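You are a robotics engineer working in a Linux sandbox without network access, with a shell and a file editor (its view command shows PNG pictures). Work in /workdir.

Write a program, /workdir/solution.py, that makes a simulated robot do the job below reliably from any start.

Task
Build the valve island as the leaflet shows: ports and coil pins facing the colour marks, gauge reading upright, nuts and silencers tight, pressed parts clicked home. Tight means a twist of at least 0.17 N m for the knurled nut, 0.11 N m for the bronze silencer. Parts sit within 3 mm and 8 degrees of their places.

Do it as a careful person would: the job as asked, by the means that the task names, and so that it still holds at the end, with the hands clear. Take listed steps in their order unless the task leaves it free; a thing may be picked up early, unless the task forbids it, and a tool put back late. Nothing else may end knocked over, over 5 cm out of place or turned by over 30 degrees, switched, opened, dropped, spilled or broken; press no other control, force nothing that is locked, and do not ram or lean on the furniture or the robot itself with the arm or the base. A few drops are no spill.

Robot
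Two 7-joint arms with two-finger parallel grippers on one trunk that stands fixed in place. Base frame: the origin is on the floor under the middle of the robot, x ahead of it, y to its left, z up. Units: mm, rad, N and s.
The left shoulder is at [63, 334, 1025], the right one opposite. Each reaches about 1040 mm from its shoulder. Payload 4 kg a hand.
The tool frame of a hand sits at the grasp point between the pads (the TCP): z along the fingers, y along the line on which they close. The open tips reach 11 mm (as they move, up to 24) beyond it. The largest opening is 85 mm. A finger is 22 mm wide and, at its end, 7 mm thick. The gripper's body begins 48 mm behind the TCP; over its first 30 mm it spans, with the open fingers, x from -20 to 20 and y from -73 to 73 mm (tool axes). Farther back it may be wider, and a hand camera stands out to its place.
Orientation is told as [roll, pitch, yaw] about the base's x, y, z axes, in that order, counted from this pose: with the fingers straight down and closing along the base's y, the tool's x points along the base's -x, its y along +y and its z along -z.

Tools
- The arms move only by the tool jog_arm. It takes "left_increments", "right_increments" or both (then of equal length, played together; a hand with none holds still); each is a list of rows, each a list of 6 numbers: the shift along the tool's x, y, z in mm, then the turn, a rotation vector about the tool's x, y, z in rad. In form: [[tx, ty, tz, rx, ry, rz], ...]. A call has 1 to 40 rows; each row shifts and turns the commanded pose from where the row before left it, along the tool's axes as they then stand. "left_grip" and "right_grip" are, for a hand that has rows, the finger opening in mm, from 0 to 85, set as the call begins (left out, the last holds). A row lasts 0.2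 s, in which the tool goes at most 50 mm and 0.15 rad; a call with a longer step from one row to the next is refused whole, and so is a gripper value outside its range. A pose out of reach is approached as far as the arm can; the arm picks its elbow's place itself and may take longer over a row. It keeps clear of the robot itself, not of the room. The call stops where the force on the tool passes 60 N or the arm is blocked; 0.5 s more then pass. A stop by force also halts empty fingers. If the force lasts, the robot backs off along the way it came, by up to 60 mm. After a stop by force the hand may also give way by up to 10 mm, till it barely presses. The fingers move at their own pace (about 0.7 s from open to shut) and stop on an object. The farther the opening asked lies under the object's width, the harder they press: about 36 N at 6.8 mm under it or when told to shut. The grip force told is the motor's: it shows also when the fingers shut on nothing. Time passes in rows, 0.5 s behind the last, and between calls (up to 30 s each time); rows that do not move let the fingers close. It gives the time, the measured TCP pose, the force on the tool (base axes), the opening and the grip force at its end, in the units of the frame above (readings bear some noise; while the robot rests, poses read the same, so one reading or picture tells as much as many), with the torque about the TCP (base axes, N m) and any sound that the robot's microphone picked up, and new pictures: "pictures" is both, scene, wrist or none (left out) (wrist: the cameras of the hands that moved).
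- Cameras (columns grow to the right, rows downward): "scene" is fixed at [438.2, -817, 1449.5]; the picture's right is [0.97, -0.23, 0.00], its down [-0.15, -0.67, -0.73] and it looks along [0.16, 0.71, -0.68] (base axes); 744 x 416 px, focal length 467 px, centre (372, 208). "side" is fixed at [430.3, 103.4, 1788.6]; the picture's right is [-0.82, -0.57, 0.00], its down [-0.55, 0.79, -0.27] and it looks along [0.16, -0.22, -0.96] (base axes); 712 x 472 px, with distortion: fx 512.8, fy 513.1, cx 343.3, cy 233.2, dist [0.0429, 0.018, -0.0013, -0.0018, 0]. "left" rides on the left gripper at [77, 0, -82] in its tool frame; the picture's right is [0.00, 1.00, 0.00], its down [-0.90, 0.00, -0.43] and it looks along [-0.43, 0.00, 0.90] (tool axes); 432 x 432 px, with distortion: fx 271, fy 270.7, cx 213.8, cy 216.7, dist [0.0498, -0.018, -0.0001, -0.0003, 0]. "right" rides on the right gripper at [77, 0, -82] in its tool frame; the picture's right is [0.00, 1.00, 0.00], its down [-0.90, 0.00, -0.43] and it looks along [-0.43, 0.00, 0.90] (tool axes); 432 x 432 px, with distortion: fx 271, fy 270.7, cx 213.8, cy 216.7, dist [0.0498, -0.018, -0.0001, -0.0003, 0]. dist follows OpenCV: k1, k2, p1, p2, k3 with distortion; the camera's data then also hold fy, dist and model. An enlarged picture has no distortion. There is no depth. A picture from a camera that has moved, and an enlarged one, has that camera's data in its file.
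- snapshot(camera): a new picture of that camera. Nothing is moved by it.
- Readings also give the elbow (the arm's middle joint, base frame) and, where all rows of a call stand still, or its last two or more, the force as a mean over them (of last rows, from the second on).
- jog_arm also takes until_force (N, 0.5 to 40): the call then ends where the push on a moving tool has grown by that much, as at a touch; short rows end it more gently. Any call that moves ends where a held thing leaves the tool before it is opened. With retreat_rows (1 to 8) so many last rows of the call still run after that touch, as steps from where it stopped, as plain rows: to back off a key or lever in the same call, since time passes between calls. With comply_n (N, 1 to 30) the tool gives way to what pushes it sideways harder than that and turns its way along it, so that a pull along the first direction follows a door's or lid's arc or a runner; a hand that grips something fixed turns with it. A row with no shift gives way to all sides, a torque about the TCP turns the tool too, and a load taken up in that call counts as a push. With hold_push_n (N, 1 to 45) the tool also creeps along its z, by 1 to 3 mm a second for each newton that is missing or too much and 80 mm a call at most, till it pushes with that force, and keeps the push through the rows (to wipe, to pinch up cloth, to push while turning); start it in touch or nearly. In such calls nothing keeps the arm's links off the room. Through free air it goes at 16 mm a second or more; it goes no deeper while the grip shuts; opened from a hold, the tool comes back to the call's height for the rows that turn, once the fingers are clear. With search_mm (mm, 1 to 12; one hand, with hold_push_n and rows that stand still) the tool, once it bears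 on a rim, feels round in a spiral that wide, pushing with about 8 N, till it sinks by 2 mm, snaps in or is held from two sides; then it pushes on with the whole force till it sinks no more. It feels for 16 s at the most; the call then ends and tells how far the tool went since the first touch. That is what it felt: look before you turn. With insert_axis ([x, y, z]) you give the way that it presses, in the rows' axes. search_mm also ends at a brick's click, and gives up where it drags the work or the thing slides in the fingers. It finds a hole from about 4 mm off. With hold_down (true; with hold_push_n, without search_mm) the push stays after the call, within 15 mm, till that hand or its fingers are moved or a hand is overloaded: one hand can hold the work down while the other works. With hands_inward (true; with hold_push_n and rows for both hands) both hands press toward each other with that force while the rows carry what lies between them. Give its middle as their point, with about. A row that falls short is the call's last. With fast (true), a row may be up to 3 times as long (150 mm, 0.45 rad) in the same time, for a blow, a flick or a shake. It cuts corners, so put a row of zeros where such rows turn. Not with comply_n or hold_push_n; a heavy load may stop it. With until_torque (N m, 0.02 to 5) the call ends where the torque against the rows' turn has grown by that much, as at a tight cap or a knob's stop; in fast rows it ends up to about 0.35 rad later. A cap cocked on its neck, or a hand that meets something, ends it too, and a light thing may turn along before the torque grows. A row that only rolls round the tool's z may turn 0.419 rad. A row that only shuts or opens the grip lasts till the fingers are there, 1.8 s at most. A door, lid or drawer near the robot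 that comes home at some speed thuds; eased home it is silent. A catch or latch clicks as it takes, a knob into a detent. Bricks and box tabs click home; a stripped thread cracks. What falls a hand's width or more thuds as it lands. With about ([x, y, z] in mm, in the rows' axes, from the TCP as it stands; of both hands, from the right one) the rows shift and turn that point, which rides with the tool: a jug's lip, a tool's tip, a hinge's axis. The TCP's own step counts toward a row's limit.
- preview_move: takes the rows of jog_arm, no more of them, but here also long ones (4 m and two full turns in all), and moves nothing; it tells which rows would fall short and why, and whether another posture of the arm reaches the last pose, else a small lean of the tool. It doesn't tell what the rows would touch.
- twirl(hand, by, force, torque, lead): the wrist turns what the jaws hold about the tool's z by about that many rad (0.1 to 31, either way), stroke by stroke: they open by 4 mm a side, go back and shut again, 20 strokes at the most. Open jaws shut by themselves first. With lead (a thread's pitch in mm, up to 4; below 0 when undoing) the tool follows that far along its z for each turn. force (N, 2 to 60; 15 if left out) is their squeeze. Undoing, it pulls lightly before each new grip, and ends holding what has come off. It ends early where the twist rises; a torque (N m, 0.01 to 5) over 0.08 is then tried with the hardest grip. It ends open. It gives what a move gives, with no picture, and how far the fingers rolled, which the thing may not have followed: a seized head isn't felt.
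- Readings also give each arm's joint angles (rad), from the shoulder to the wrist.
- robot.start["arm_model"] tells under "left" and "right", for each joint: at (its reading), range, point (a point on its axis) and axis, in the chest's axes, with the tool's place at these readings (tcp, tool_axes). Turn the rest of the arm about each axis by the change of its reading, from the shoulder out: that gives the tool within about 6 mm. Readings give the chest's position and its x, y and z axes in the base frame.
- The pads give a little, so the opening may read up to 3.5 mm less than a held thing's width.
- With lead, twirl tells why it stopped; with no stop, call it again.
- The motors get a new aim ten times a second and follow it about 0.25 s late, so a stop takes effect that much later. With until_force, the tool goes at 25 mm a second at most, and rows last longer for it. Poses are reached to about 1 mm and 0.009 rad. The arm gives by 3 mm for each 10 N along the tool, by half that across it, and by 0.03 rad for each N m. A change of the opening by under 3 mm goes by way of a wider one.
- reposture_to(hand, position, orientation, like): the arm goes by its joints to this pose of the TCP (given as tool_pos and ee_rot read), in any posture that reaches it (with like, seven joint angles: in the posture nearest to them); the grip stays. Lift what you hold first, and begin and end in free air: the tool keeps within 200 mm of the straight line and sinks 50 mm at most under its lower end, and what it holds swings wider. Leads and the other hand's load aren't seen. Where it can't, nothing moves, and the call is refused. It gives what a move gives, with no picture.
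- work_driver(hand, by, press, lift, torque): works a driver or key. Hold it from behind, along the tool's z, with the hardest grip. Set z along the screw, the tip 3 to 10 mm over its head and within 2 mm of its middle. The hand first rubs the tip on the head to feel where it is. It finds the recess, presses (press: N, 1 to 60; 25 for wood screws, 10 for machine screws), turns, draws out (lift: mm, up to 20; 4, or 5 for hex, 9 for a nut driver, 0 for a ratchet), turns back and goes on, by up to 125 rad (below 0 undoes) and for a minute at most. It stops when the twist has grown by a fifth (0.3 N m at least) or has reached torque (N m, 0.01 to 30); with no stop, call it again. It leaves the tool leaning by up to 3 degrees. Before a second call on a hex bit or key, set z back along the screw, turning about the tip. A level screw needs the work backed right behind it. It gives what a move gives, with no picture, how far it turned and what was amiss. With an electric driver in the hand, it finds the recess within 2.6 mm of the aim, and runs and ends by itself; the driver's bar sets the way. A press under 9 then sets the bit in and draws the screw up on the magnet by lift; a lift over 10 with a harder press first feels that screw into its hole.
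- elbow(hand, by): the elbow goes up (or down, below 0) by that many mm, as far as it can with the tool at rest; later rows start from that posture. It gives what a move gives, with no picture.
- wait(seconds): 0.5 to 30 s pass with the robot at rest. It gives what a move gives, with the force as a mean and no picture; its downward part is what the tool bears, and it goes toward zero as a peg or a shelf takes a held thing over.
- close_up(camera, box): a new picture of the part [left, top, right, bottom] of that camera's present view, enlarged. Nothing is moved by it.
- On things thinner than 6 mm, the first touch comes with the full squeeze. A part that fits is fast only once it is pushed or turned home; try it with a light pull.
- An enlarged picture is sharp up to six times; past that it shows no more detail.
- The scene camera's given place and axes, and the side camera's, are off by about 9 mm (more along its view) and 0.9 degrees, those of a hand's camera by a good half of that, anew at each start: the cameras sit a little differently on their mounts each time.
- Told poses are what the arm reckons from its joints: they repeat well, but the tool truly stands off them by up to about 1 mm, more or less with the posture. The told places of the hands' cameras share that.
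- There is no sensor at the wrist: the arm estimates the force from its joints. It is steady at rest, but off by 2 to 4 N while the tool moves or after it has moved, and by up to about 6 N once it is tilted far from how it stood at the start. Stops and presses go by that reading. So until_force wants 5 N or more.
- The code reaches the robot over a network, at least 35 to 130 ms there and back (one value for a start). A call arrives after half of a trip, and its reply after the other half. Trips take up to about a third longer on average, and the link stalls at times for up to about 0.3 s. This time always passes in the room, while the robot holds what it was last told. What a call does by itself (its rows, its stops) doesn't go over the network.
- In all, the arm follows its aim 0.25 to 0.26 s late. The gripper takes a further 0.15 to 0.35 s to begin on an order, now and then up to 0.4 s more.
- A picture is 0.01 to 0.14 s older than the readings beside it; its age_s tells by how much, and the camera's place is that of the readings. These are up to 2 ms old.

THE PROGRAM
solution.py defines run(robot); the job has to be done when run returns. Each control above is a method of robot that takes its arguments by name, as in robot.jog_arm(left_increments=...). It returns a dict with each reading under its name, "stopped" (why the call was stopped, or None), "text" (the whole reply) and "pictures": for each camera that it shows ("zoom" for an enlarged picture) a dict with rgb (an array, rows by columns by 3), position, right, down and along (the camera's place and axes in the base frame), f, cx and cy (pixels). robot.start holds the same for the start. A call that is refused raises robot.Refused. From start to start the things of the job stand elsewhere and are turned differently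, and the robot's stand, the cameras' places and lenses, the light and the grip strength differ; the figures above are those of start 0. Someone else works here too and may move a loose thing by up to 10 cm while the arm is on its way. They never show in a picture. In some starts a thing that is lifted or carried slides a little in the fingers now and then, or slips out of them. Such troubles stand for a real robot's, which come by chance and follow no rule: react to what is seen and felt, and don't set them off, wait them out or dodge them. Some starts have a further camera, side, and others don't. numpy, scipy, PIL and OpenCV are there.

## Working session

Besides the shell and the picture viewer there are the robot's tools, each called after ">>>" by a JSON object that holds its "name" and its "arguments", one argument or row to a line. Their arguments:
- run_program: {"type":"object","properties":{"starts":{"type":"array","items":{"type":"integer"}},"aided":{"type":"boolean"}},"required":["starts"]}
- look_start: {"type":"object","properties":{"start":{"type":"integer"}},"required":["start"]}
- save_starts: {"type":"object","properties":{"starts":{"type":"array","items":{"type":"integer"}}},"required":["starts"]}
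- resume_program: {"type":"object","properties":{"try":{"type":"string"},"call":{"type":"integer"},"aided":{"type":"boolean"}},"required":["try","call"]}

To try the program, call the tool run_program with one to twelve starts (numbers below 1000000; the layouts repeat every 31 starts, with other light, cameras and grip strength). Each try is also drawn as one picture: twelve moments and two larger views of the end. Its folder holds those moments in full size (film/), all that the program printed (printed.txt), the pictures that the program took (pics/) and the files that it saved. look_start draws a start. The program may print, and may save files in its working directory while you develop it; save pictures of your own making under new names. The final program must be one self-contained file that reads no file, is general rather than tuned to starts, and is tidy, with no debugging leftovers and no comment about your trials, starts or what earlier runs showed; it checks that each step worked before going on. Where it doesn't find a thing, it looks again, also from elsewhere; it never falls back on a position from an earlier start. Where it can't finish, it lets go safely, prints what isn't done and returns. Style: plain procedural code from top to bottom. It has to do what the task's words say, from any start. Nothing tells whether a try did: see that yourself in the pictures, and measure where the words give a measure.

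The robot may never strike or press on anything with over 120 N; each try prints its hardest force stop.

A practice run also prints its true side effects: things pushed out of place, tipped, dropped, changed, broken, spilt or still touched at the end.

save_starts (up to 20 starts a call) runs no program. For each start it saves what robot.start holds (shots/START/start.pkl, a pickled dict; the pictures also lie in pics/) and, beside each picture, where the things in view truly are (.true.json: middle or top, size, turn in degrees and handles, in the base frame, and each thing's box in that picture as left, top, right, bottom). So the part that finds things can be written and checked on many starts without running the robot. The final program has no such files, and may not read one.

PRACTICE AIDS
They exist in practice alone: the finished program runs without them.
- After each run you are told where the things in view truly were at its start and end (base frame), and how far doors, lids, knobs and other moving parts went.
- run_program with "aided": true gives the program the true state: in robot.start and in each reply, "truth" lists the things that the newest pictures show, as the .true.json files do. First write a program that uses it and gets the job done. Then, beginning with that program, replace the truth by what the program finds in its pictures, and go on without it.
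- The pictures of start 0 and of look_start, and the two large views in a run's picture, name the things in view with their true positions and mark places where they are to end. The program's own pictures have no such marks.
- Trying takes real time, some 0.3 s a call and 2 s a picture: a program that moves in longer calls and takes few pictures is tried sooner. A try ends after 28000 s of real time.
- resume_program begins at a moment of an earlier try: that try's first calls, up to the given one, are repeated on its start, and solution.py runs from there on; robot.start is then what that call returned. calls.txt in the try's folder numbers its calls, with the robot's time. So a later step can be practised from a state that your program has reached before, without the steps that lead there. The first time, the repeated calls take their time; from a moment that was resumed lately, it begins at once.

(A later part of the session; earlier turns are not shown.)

```bash
cd /workdir && cat src/80_handling.py
```

```text
# ---------------------------------------------------------------- taking and carrying

def feel_way(hand, poses, force, mm=3.0):
    """Moves slowly through the poses, till the push on the tool grows by a force."""
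    return jog(hand, rows_through(hand, poses, mm) + still(1), until_force=force)


def raised(hand, mm):
    return shift(z=mm) @ tool_pose(hand)


def holds(hand, grasp):
    return abs(reading(hand, "width") - grasp["width"]) < 3.5


def let_go(hand, opening, rise):
    set_fingers(hand, opening)
    world["load"] = None
    move(hand, raised(hand, rise), within=25)


def confirm(hand, part):
    """A last look at a part from just above it. Gives how far its pose was off, or None if the plan won't do."""
    kind, middle = part["kind"], centre_of(part)
    picture = photograph(hand, middle, 55)
    screens = picture["fingers"] + screens_near(middle, part)
    spin = 0 if kind in ROUND and abs(part["pose"][2, 2]) > 0.99 else 8
    play = [5, 5, 3 * may_stand_in_hole(kind, part["pose"]), 0, 0, spin]
    pose, edges, share = fit_edges(picture, SOLIDS[kind], part["pose"], screens, shift(*middle), play)
    correction = pose @ inv(part["pose"])
    note("confirm", kind, edges, share, apply(correction, middle) - middle)
    if share < 0.3:
        return np.eye(4)
    if kind in TURNED_OVER and spin:
        other = fit_edges(picture, SOLIDS[kind], pose @ TURNED_OVER[kind], screens, shift(*middle), play)
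        note("way up", edges - other[1])
        if other[1] > max(edges + 0.01, 0.4):
            part["pose"] = other[0]
            return None
    return correction if edges > 0.36 and norm(apply(correction, middle) - middle) < 5 else None


def pick_up(part, leg):
    """Takes a loose part as planned. Tells whether it is in the hand."""
    hand, kind = leg["hand"], part["kind"]
    above = corners_of(solids_of(part))[:, 2].max() - apply(leg["from"], [0, 0, 24])[2] + 18
    map_terrain()
    if not travel(hand, shift(z=above) @ leg["from"], leg["opening"]):
        return False
    correction = confirm(hand, part)
    if correction is None:
        return False
    part["pose"], tool = correction @ part["pose"], correction @ leg["from"]
    for _ in range(2):
        feel_way(hand, [shift(z=max(tool_pose(hand)[2, 3] - tool[2, 3] - 3, 0)) @ tool, tool], 10, 5.0)
        if error_to(hand, tool)[0] < 2.5:
            set_fingers(hand, 0)
            if holds(hand, leg["grasp"]):
                forget(part)
                held = inv(leg["end"]) @ leg["to"] @ twist(untwist(inv(tool) @ tool_pose(hand)) * [1, 0, 1, 0, 1, 0])
                world["load"] = {"hand": hand, "kind": kind, "grasp": leg["grasp"], "held": held}
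                return True
            break
    let_go(hand, leg["opening"], above)
    return False


def nudge(part):
    """Pushes a part that no grasp can reach toward more room."""
    for plan in easiest(plan_nudges(part), 8):
        hand, (above, start, end) = plan["hand"], plan["course"]
        make_room_for(hand)
        if can_reach(hand, plan["course"]):
            note("nudge", plan["cost"], plan["push"][:2, 3], start[:3, 2])
            map_terrain()
            if travel(hand, above, 0):
                feel_way(hand, [start, end], 10, 5.0)
                if error_to(hand, end)[0] < 10:
                    part["pose"] = plan["push"] @ part["pose"]
                back = shift(*-4 * unit(plan["push"][:3, 3])) @ tool_pose(hand)
                move(hand, back, shift(z=50) @ back, mm=15, within=25)
            return


def load_pose():
    return tool_pose(world["load"]["hand"]) @ inv(world["load"]["held"])


def load_cloud():
    """Points on the held part, in the tool's frame."""
    return apply(inv(world["load"]["held"]), cloud_of(world["load"]["kind"]))


def carry(pose):
    """Carries the held part to a pose, or back if the arm can't get there. Tells whether it is there and held."""
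    load = world["load"]
    hand = load["hand"]
    map_terrain()
    way = route(hand, tool_pose(hand), pose @ load["held"], float(reading(hand, "width")), load_cloud())
    there = move(hand, *way, mm=30)
    if not there and reading(hand, "width") > 4:
        reached = np.argmin([sum(error_to(hand, stop)) for stop in way])
        move(hand, *way[reached::-1], mm=30)
    return there and holds(hand, load["grasp"])


def sight_load(picture):
    """Finds how the part now sits between the fingers. Tells whether it was made out."""
    load = world["load"]
    kind, pose = load["kind"], load_pose()
    frame = picture["tool"] @ inv(load["grasp"]["tool"]) @ load["grasp"]["axes"]
    frame[:3, 3] = apply(picture["tool"], [0, 0, 12])
    spin = 4 if load["grasp"]["width"] < 10 else 0.5

    def fitted(solids, slide, reaches=(3.0, 1.5, 0.8)):
        slid = slide is not None
        guess = frame @ slide @ inv(frame) @ pose if slid else pose
        play = [3, 0.6, 1.2, 0.5, 4, spin] if slid else [3, 0.6, 0.7, 0.4, 0.6, spin]
        seen, edges, _ = fit_edges(picture, solids, guess, picture["fingers"], frame, play, reaches, FAINT_EDGE / 3)
        doubt = 0.05 * slid + norm(untwist(inv(frame) @ seen @ inv(pose) @ frame) * [0.016, 0, 0.006, 0, 0.25, 0])
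        return {"pose": seen, "edges": edges, "doubt": doubt, "merit": edges - doubt}

    shapes = CLOSE_SHAPES.get(kind, [SOLIDS[kind]])
    fits = [fitted(solids, None, reaches) for solids in shapes for reaches in ((3.0, 1.5, 0.8), (1.0, 0.8))]
    best = max(fits, key=lambda fit: fit["merit"])
    if best["edges"] < 0.7 or best["doubt"] > 0.02:
        # It may have sagged, or have been pushed up by a touch.
        slides = [(solids, shift(x, 0, z) @ turn("y", angle)) for solids in shapes for x in (-6, 0, 6)
                  for z in [0, -5, -10] + [5] * ("free force" in load) for angle in (-24, -12, 0, 12, 24)]
        slides.sort(key=lambda slide: -fitted(*slide, (3.0,))["merit"])
        best = max([best] + [fitted(*slide) for slide in slides[:10]], key=lambda fit: fit["merit"])
    note("in hand", kind, best["edges"], *np.split(untwist(inv(frame) @ best["pose"] @ inv(pose) @ frame) * [1, 1, 1, 57, 57, 57], 2))
    if best["edges"] < 0.33:
        return False
    load["held"] = inv(best["pose"]) @ picture["tool"]
    return True


def ease_off(hand, free_force):
    """Backs up till the tool no longer presses down."""
    for _ in range(4):
        push = reading(hand, "contact_force")[2] - free_force
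        if push < 5:
            break
        jog(hand, rows_through(hand, [raised(hand, 0.35 * push)], 3.0) + still(1))


def put_down(pose, opening, farther=2.0):
    """Stands the held part on the bench, feeling for it down to some way under the pose."""
    load = world["load"]
    hand, kind = load["hand"], load["kind"]
    if not carry(shift(z=25) @ pose):
        return
    sight_load(photograph(hand, apply(tool_pose(hand), [0, 0, 15]), 55))
    move(hand, shift(z=12) @ pose @ load["held"])
    free_force = reading(hand, "contact_force")[2]
    feel_way(hand, [shift(z=-farther) @ pose @ load["held"]], 6, 2.0)
    ease_off(hand, free_force)
    add_part(kind, settled(kind, pose, BENCH_HEIGHT), False)
    let_go(hand, opening, 70)


def add_part(kind, pose, fitted):
    part = {"kind": kind, "pose": pose, "level": apply(pose, corners_of(SOLIDS[kind]))[:, 2].min(),
            "score": 1.0 if fitted else SURE_SCORE, "share": 0.7, "range": 400.0, "fitted": fitted}
    world["parts"].append(part)
    return part


# ---------------------------------------------------------------- fitting

def sight_manifold(picture, hand, place):
    """The manifold's pose as the arm reckons it in its present posture, from what shows round a place."""
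    manifold = world["manifold"][hand]
    fitted = [part for part in world["parts"] if part["fitted"]]
    solids = [body for body in LANDMARKS if norm(body["corners"][0, :2] - place[:2]) < 85]
    for part in fitted:
        if norm(np.subtract(part["place"], place)[:2]) < 85:
            solids += [moved(body, part["place"]) for body in SOLIDS[part["kind"]]]
    screens = picture["fingers"] + placed(SOLIDS[world["load"]["kind"]], load_pose())
    pose, edges, _ = fit_edges(picture, solids, manifold, screens, manifold @ shift(*place),
                               [1.5, 1.5, 0.4, 0, 0, 0.2], (2.5, 1.5, 0.8))
    note("manifold", edges, _, apply(pose, place) - apply(manifold, place))
    return pose if edges > 0.35 else manifold


def is_caught(hand):
    """Whether the held part stays where it is under a pull that is too light to unseat a valve."""
    free_force = world["load"]["free force"]
    ease_off(hand, free_force)
    before = tool_pose(hand)[2, 3]
    for _ in range(5):
        jog(hand, rows_through(hand, [raised(hand, 2)]) + still(1))
        note("pull", tool_pose(hand)[2, 3] - before, reading(hand, "contact_force")[2] - free_force)
        if tool_pose(hand)[2, 3] > before + 2:
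            return False
        if reading(hand, "contact_force")[2] < free_force - 5:
            break
    jog(hand, rows_through(hand, [raised(hand, -6)], 3.0) + still(1))
    return True


def lead_in(place):
    """Sets the held part on its pins, stem or port. Gives its goal as the arm reckons it, or None."""
    load = world["load"]
    hand, kind = load["hand"], load["kind"]
    rim, entered = ENTRY[kind.split()[-1]]
    goal = world["manifold"][hand] @ shift(*place)

    def height():
        return load_pose()[2, 3] - goal[2, 3]

    for _ in range(3):
        aside = apply(turn("z", heading_of(goal @ load["held"])), [-20, 0, 0])
        hover = shift(*aside[:2], rim + 18) @ goal
        map_terrain()
        points = np.vstack([hand_cloud(round(load["grasp"]["width"]))[0], load_cloud()])
        hover = shift(z=max(depth_in_terrain((hover @ load["held"])[None], points, 2)[0] + 5, 0)) @ hover
        if not carry(hover):
            return None
        picture = photograph(hand, apply(tool_pose(hand), [0, 0, 25]), 68)
        if not sight_load(picture):
            return None
        if kind == "gauge":
            load["held"] = inv(read_needle(picture, load_pose())) @ picture["tool"]
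        goal = sight_manifold(picture, hand, place) @ shift(*place)
        if not has_room(goal @ load["held"], load["grasp"]["width"]):
            return None
        if not move(hand, *(shift(z=z) @ goal @ load["held"] for z in (height(), rim + 5)), mm=20, within=0.7):
            return None
        load["free force"], world["clicked"] = reading(hand, "contact_force")[2], False
        note("above", untwist(inv(goal) @ load_pose()))
        feel_way(hand, [raised(hand, -rim - 8)], 6)
        note("touch", untwist(inv(goal) @ load_pose()))
        if height() > entered and holds(hand, load["grasp"]) and not world["clicked"]:
            jog(hand, still(3), hold_push_n=8, search_mm=3, insert_axis=(-tool_pose(hand)[2, :3]).tolist())
            note("search", untwist(inv(goal) @ load_pose()))
        if not holds(hand, load["grasp"]):
            return None
        if kind == "nut" and height() < 3.5:
            # A nut that slides down past the thread's start is upside down.
            load["held"] = TURNED_OVER[kind] @ load["held"]
            move(hand, raised(hand, rim + 15), mm=5, within=25)
            return None
        if height() < entered or world["clicked"] or is_caught(hand):
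            return goal
    return None


def bear_down(hand, lowest, free_force):
    """Presses down step by step till a click is heard, the push is hard or the tool is down at a height."""
    for _ in range(8):
        if world["clicked"] or tool_pose(hand)[2, 3] < lowest or reading(hand, "contact_force")[2] > free_force + 32:
            break
        jog(hand, rows_through(hand, [raised(hand, -5)], 2.5) + still(1))
    note("bear", world["clicked"], tool_pose(hand)[2, 3] - lowest, reading(hand, "contact_force")[2] - free_force)
    ease_off(hand, free_force)


def best_way(tools, costs, present, rise):
    """The hand that best reaches one of several ways through poses, and the index of that way."""
    costs = np.array([costs + strain(hand, tools, rise).sum(0) + 3 * (hand != present) for hand in HANDS])
    hand, index = np.unravel_index(costs.argmin(), costs.shape)
    return HANDS[hand], index


def press_from_above(hand, stack):
    """Presses with shut fingers on the top of a stack of parts, till the lowest clicks home."""
    corners = corners_of([body for part in stack for body in solids_of(part)])
    top = corners[corners[:, 2] > corners[:, 2].max() - 0.5].mean(0)
    choices = [(heading, lean) for heading in range(-90, 91, 15) for lean in (8, 16, 24)]
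    tools = np.array([aimed(top, heading, lean) @ shift(9, 0, -fingertip(0)) for heading, lean in choices])
    map_terrain(parts=[part for part in world["parts"] if not any(part is other for other in stack)])
    hand, index = best_way(tools[None], np.minimum(crowding(tools, 0), 20) + np.array(choices)[:, 1] / 10, hand, 30)
    map_terrain(parts=world["parts"] + [{**part, "pose": shift(z=12) @ part["pose"]} for part in stack])
    make_room_for(hand)
    set_fingers(hand, 0)
    world["clicked"] = False
    if travel(hand, shift(z=25) @ tools[index]):
        free_force = reading(hand, "contact_force")[2]
        feel_way(hand, [shift(z=-2) @ tools[index]], 6)
        bear_down(hand, tools[index][2, 3] - 5, free_force)
        move(hand, raised(hand, 40), mm=15, within=25)


def press_home(goal, opening):
    """Presses the held part till it clicks: in the grip, or else from above with shut fingers."""
    load = world["load"]
    hand = load["hand"]
    bear_down(hand, (goal @ load["held"])[2, 3] - 2, load["free force"])
    let_go(hand, opening, 80)
    if not world["clicked"]:
        press_from_above(hand, [{"kind": load["kind"], "pose": goal}])


def press_back():
    """Presses home anew what was heard to spring from its seat near the hand."""
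    hand, spot = world.pop("sprung")
    fitted = [part for part in world["parts"] if part["fitted"]]
    pressed = [part for part in fitted if part["kind"] not in (*THREADS, "coil")]
    for part in sorted(pressed, key=lambda part: norm(part["pose"][:2, 3] - spot[:2]))[:3]:
        press_from_above(hand, [other for other in fitted if norm(np.subtract(other["place"], part["place"])[:2]) < 12])
        if world["clicked"]:
            return
    world["faults"].append("a part sprang from its seat and did not click home again")


def wrench_pose(seat, thread, heading, height, x=0.0, y=0.0):
    """The tool round a screwed part, with its fingertips at one of the thread's heights."""
    tips = aimed([3 + x, y, thread[height]], 0, thread["lean"])
    return seat @ turn("z", heading) @ tips @ shift(z=-fingertip(24))


def roll_down(hand, seat, thread, heading, rounds):
    """Spins a part down its thread: each pad in turn strokes past it, as a thumb and a finger would."""
    middle = wrench_pose(seat, thread, heading, "rolling")
    move(hand, middle, mm=10, within=1.0)
    lap = [wrench_pose(seat, thread, heading, "rolling", side * x, -4 * side) for side in (1, -1) for x in (-12, 12)]
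    for done in range(0, rounds, 8):
        rows = rows_of([middle, *lap * min(rounds - done, 8), middle])
        jog(hand, still(2) + rows + still(1), thread["opening"])
    set_fingers(hand, 33)


def tighten_once(hand, seat, thread, heading):
    """One stroke with the hardest grip. Gives the twists that the part stood fast against.

    Once it no longer turns along, its corners force the pads apart. The twist is then at its
    height, and is read as what the arm is relieved of on letting go.
    """
    poses = [wrench_pose(seat, thread, heading - angle, "tightening", 1) for angle in range(-STROKE, STROKE + 1, 6)]
    move(hand, poses[0], within=1.0)
    set_fingers(hand, 0)
    least, twists = reading(hand, "width"), []
    for row in rows_of(poses):
        least = min(least, reading(hand, "width"))
        if least < 15 or jog(hand, [row] + still(1))["stopped"]:
            break
        if reading(hand, "width") > least + 0.55:
            loaded = moment_about(hand, seat)
            note("climb", float(least), float(reading(hand, "width")))
            set_fingers(hand, 33)
            twists.append(loaded - moment_about(hand, seat))
            note("twist", twists[-1])
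            if twists[-1] > 1.2 * thread["twist"]:
                return twists
            set_fingers(hand, 0)
            least = reading(hand, "width")
    set_fingers(hand, 33)
    return twists


def moment_about(hand, seat):
    arm = tool_pose(hand)[:3, 3] - seat[:3, 3]
    return reading(hand, "moment")[2] + np.cross(arm / 1000, reading(hand, "contact_force"))[2]


def screw_home(hand, thread, seat):
    """Spins a started part down its thread and tightens it. Gives the twist that it stood."""
    headings = np.arange(-90, 91, 10)
    sweeps = np.array([[wrench_pose(seat, thread, heading + angle, "tightening") for heading in headings]
                       for angle in (-STROKE, 0, STROKE)])
    costs = sum(np.minimum(crowding(poses, 33), 20) for poses in sweeps) + (headings / thread["heading"]) ** 4
    worker, index = best_way(sweeps, costs, hand, 0)
    hand, heading, seat = worker, headings[index], world["manifold"][worker] @ inv(world["manifold"][hand]) @ seat
    ready = wrench_pose(seat, thread, heading, "rolling")
    make_room_for(hand)
    if not (can_reach(hand, [shift(z=35) @ ready, ready]) and travel(hand, shift(z=35) @ ready, 33)
            and move(hand, ready, mm=20)):
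        raise RuntimeError("the fingers could not get round a part to screw it down")
    twists, latest = [], []
    for rounds in (thread["rounds"], 3, 3, 3, 0, 6, 0, 12, 0):
        if rounds and not latest:
            roll_down(hand, seat, thread, heading, rounds)
        latest = tighten_once(hand, seat, thread, heading)
        twists += latest
        if max(twists, default=0) > 1.2 * thread["twist"] or len(twists) > 5:
            break
    move(hand, raised(hand, 50))
    return max(twists, default=0)


def start_thread(hand, seat):
    """Turns the held part into its thread and lets go of it."""
    start = tool_pose(hand)
    jog(hand, rows_of([seat @ turn("z", -angle) @ inv(seat) @ start for angle in np.linspace(0, FIRST_TURN, 7)]))
    ease_off(hand, world["load"]["free force"])
    let_go(hand, 33, 30)


def sits_right(picture, kind, goal, own=None):
    """A part's pose near its goal, or None if it isn't there; and whether that is close enough."""
    middle = apply(goal, middle_of(kind))
    spin = 0 if kind in ROUND else 5
    pose, edges, _ = fit_edges(picture, SOLIDS[kind], goal, picture["fingers"] + screens_near(middle, own),
                               shift(*middle), [2, 2, 1, 1, 1, spin], (3.0, 2.0, 1.0))
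    pose = read_needle(picture, pose) if kind == "gauge" else pose
    error = untwist(inv(goal) @ pose)
    note("sits", kind, edges, error[:3], np.degrees(error[3:]))
    return (pose, norm(error[:3]) < 3 and np.degrees(norm(error[3:])) < 6) if edges > 0.35 else (None, False)


def fit_load(place, opening):
    """Fits the held part at its place, lets go and looks at it. Tells whether it is on the island."""
    hand, kind = world["load"]["hand"], world["load"]["kind"]
    goal = lead_in(place)
    if goal is None:
        return False
    if kind in THREADS:
        start_thread(hand, goal)
        fast = screw_home(hand, THREADS[kind], goal) >= THREADS[kind]["twist"]
    elif kind == "coil":
        fast = False
        ease_off(hand, world["load"]["free force"])
        let_go(hand, opening, 50)
    else:
        press_home(goal, opening)
        fast = world["clicked"]
    hand = working_hand()
    picture = look_at(hand, apply(goal, middle_of(kind)), heading_of(tool_pose(hand)), 180, 55)
    pose, right = sits_right(picture, kind, goal)
    if pose is None and not fast:
        return False
    if kind in THREADS and not fast:
        world["faults"].append(f"a {kind} did not stand the twist asked for")
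    elif not (right if kind == "coil" else fast):
        add_part(kind, pose, False)
        return False
    add_part(kind, world["bench"] @ shift(*place), True)["place"] = place
    return True
```

```bash
cd /workdir && cat dev/cp.py dev/off.py dev/mkres.py dev/hooks.py dev/ed.py; ls runs | tail -30; nproc
```

```text
"""cp.py run first last [size]: list (and montage) the zoom pictures of a clean run, by call number"""
import sys;sys.path.insert(0,'/workdir/dev')
from off import *
def hl(T): h=heading_of(T);return f"{h:.0f}/{np.degrees(np.arcsin((turn('z',-h)@T)[0,2])):.0f}"
def pics(run):
    d=f'/workdir/runs/{run}'
    calls=[l.split() for l in open(d+'/calls.txt') if 'close_up' in l]
    out=[]
    for c,f in zip(calls,sorted(glob.glob(d+'/pics/*_zoom.png'),key=lambda f:int(f.split('/')[-1].split('_')[0]))):
        j=json.load(open(f[:-3]+'json'));C=shift(*j['position']);C[:3,:3]=np.c_[j['right'],j['down'],j['along']]
        out.append(dict(call=int(c[0]),t=float(c[1]),file=f,told=C,camera=C,tool=C@inv(CAMERA_MOUNT),f=j['f'],centre=np.array([j['cx'],j['cy']])-.5,zoom=j['f']/271))
    return out
if __name__=='__main__':
    ims=[];n=int(sys.argv[4]) if len(sys.argv)>4 else 300
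    for p in pics(sys.argv[1]):
        if int(sys.argv[2])<=p['call']<=int(sys.argv[3]):
            print(p['call'],p['t'],p['tool'][:3,3].round(),hl(p['tool']),round(p['zoom'],1))
            im=cv2.resize(cv2.imread(p['file'])[...,::-1],(n,n),interpolation=cv2.INTER_AREA);cv2.putText(im,str(p['call']),(3,14),0,.5,(255,255,0));ims.append(im)
    mont(ims,'/workdir/pics/m.png',min(len(ims),1500//n))
def full(p,hand,opening,err=None):
    """a clean run's picture as photograph() gives it"""
    rgb=cv2.imread(p['file'])[...,::-1].copy();err=world['mount error'][hand]
    return dict(p,rgb=rgb,tones=tones(rgb),camera=p['told']@err,fingers=placed(finger_solids(opening),p['tool']))
def snap(run,step):
    S=pickle.load(open(f'/workdir/runs/{run}/snap.pkl','rb'))[step];world.clear();world.update(pickle.loads(S[1]))
import sys,pickle,glob,json,time;sys.path.insert(0,'/workdir/dev')
from lib import *
import lib
from mont import mont
np.set_printoptions(suppress=True,precision=2,linewidth=200)
def load(run):
    run=glob.glob(f'/workdir/runs/{run}')[0]
    L=pickle.load(open(run+'/log.pkl','rb'))
    for l in L: l['rgb']=cv2.imdecode(l['rgb'],1);l['tones']=tones(l['rgb']);l.setdefault('zoom',l['f']/271);l.setdefault('fingers',None);l['fingers']=l['fingers'] or placed(finger_solids(l['opening']),l['tool'])
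    world.clear();world.update(pickle.load(open(run+'/world.pkl','rb')))
    return L
def truth(s):
    th={}
    for f in glob.glob(f'/workdir/shots/{s}/pics/*.true.json'):
        for t in json.load(open(f))['things']: th[(t['name'],tuple(t['centre']))]=t
    return list(th.values())
def tri(*o):
    A=np.zeros((3,3));b=np.zeros(3)
    for p,u,v in o:
        C=p['camera'];d=unit(C[:3,:3]@np.r_[(np.array([u,v])-p['centre'])/p['f'],1]);M=np.eye(3)-np.outer(d,d);A+=M;b+=M@C[:3,3]
    return np.linalg.solve(A,b)

def draw(p,items,scale=1,im=None):
    im=cv2.resize(p['rgb'],None,fx=scale,fy=scale,interpolation=cv2.INTER_CUBIC)
    for sol,P in items:
        for u,v in (project(p,outline(p,sol,P,[])[0])+.5)*scale-.5: cv2.circle(im,(int(round(u*8)),int(round(v*8))),3,(255,0,255),-1,cv2.LINE_AA,3)
    return im
NAMES={'solenoid coil':'coil','knurled nut':'nut','blanking plate':'plate','bronze silencer':'silencer','air coupling':'coupling'}
def tpose(t):
    k=NAMES.get(t['name'],t['name'])
    return k,shift(t['centre'][0],t['centre'][1],t['foot_top_z'][0])@turn('z',t['yaw']+90)@shift(4 if 'valve' in k else 7 if k=='coil' else 0)
"""mkres.py run step [extra dev files]: build a solution.py that resumes at a step"""
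import sys,pickle,base64,zlib,subprocess
run,step=sys.argv[1],int(sys.argv[2])
call,st,lens=pickle.load(open(f'/workdir/runs/{run}/snap.pkl','rb'))[step]
if '--leaflet' in sys.argv:
    sys.argv.remove('--leaflet');sys.path.insert(0,'/workdir/dev');import off
    L=off.load(run);w=pickle.loads(st);w['leaflet']=off.find_leaflet([l for l in L if l['tag']=='survey_views'][:8]);st=pickle.dumps(w)
blob=base64.b64encode(zlib.compress(pickle.dumps((st,lens)))).decode()
open('/workdir/dev/res.py','w').write(f'''import base64,zlib
_st,_lens=pickle.loads(zlib.decompress(base64.b64decode("{blob}")))
def get_bearings():
    world.update(pickle.loads(_st));world['lens']=_lens;_N[0]={call};map_terrain()
def bring_forward(): pass
_ds2=do_step
def do_step(kind,place):
    if STEPS.index((kind,place))>={step}: _ds2(kind,place)
_run2=run
def run(robot):
    robot.start.setdefault('pictures',{{}});_run2(robot)
''')
subprocess.run(['/workdir/mk.sh','dev/res.py']+sys.argv[3:]);print('call',call)
import pickle, time, sys, traceback, os
LOG=[];_f=open('log.txt','w');SNAP={}
def log(*a):
    print(*a,file=_f);_f.flush()
np.set_printoptions(suppress=True,precision=2,linewidth=200)
_command=command;_N=[0];TRUTH=[None];_T0=time.time();EV=[]
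def command(name,**k):
    t=time.time();_N[0]+=1;r=_command(name,**k)
    if r.get('truth'): TRUTH[0]=r['truth']
    h=k.get('hand') or ('left' if 'left_increments' in k else 'right')
    ex=[l[:160] for l in r['text'].split('\n') if not l.startswith(('left_','right_','chest','clock')) and 'joints allow' not in l]
    op={a.replace('_increments',''):(len(b) if 'incr' in a else np.round(b,1).tolist()) for a,b in k.items() if a not in('camera','box','hand')}
    fr=[f.name for f in traceback.extract_stack()[-7:-1] if f.name not in ('jog','run','<module>','do_step','main','photograph','g')][-3:]
    if 'left_tool_pos' in r:
        log(f'  #{_N[0]}','/'.join(fr),op,'t',r['clock'],r[h+'_tool_pos'],hl(tool_pose(h)),'F',r[h+'_contact_force'],'M',r[h+'_moment'][2],'w',r[h+'_width'],r[h+'_finger_force'],'q',np.round(r[h+'_joint angles'],1),'el',round(r[h+'_elbow'][2]),'STOP' if r['stopped'] else '',ex or '')
        if r['stopped'] and 'until_force' not in k and 'search_mm' not in k: EV.append(f"#{_N[0]} {r['stopped'][:50]}")
    else: log(f'  #{_N[0]}','/'.join(fr),name,f'pic{len(LOG)}' if name=='close_up' else ex[:2])
    return r
def hl(T): h=heading_of(T);return f"{h:.0f}/{np.degrees(np.arcsin((turn('z',-h)@T)[0,2])):.0f}"
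def note(*a):
    if a[0]=='leg':
        l,p=a[2:];a=('LEG',a[1],l['hand'],f"c{l['cost']:.1f} w{l['grasp']['width']:.0f} o{l['opening']:.0f}/{l['release']:.0f} {hl(l['from'])}>{hl(l['to'])}",'' if l['last'] else 'STAGE',p['pose'][:3,3],f"tilt{tilt_of(p['pose']):.0f} score{p['score']:.2f}")
        NL[0]+=1
    log('>>',*[round(float(x),2) if isinstance(x,float) else x for x in a])
NL=[0]
_photo=photograph
def state(): return pickle.dumps({k:v for k,v in world.items() if k not in('robot','lens','reading','terrain','fixed heights')})
def photograph(hand,point=None,radius=0.0):
    p=_photo(hand,point,radius)
    q=dict(p,hand=hand,call=_N[0],tag=traceback.extract_stack()[-2].name,truth=TRUTH[0],opening=float(reading(hand,'width')),state=state());q.pop('tones');q.pop('fingers');q['rgb']=cv2.imencode('.png',q['rgb'])[1]
    LOG.append(q);return p
def dump():
    pickle.dump(LOG,open('log.pkl','wb'));pickle.dump(SNAP,open('snap.pkl','wb'))
    open('world.pkl','wb').write(state())
_do_step=do_step
def do_step(kind,place):
    i=STEPS.index((kind,place));SNAP[i]=(_N[0],state(),{h:{k:(np.zeros((432,1)) if k=='rgb' else world['lens'][h][k]) for k in('rgb','f','cx','cy')} for h in HANDS})
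    log(f'== STEP {i} {kind} call {_N[0]} t {world["reading"]["clock"]} real {time.time()-_T0:.0f} parts {len(world["parts"])}')
    if i==STOP_AT[0]: raise RuntimeError('dev stop')
    n=NL[0];_do_step(kind,place)
    if NL[0]-n>1: EV.append(f'{i}{kind}x{NL[0]-n}')
STOP_AT=[99]
def _traced(f):
    def g(*a):
        try: return f(*a)
        except RuntimeError: raise
        except Exception: traceback.print_exc(file=sys.stdout);raise
    return g
get_bearings,bring_forward,do_step,inspect,press_back=map(_traced,(get_bearings,bring_forward,do_step,inspect,press_back))
_run=run
def run(robot):
    try: _run(robot)
    finally: dump();print(f't {world["reading"]["clock"]:.0f} real {time.time()-_T0:.0f} cpu {time.process_time():.0f}',EV)
def rep(p,*pairs):
    p='/workdir/'+p;s=open(p).read()
    for a,b in zip(pairs[::2],pairs[1::2]):
        assert s.count(a)==1,(s.count(a),a)
        s=s.replace(a,b)
    open(p,'w').write(s)
def func(p,name,new):
    import re
    p='/workdir/'+p;s=open(p).read()
    m=re.search(r'^def '+name+r'\(.*?(?=\n\n\n|\Z)',s,re.S|re.M);assert m,name
    s=s[:m.start()]+new.strip('\n')+s[m.end():]
    open(p,'w').write(re.sub(r'\n{4,}','\n\n\n',s).strip('\n')+'\n')
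034_start165
034_start169
034_start170
034_start172
034_start174
034_start177
034_start178
034_start179
034_start180
035_start157
036_start1003
036_start123456
036_start2418
036_start26
036_start27
036_start28
036_start29
036_start30
036_start35191
036_start48279
036_start654320
036_start77792
037_start1003
037_start29
037_start35191
037_start48279
037_start654320
038_start29
039_start48279
040_start1003
2
```

```bash
cd /workdir && python3 dev/cp.py 036_start654320 119 136 420
```

```text
121 246.7 [626. 158. 924.] -17/30 1.0
123 259.1 [709.  80. 942.] -0/25 1.0
125 261.2 [468.  82. 942.] -0/26 1.0
127 263.3 [469. 350. 942.] -0/26 1.0
129 265.4 [709. 350. 942.] -0/25 1.0
132 285.3 [693. 200. 845.] -12/30 1.0
133 291.9 [693. 200. 845.] -12/30 2.2
135 301.6 [658. 233. 942.] -30/26 1.0
```

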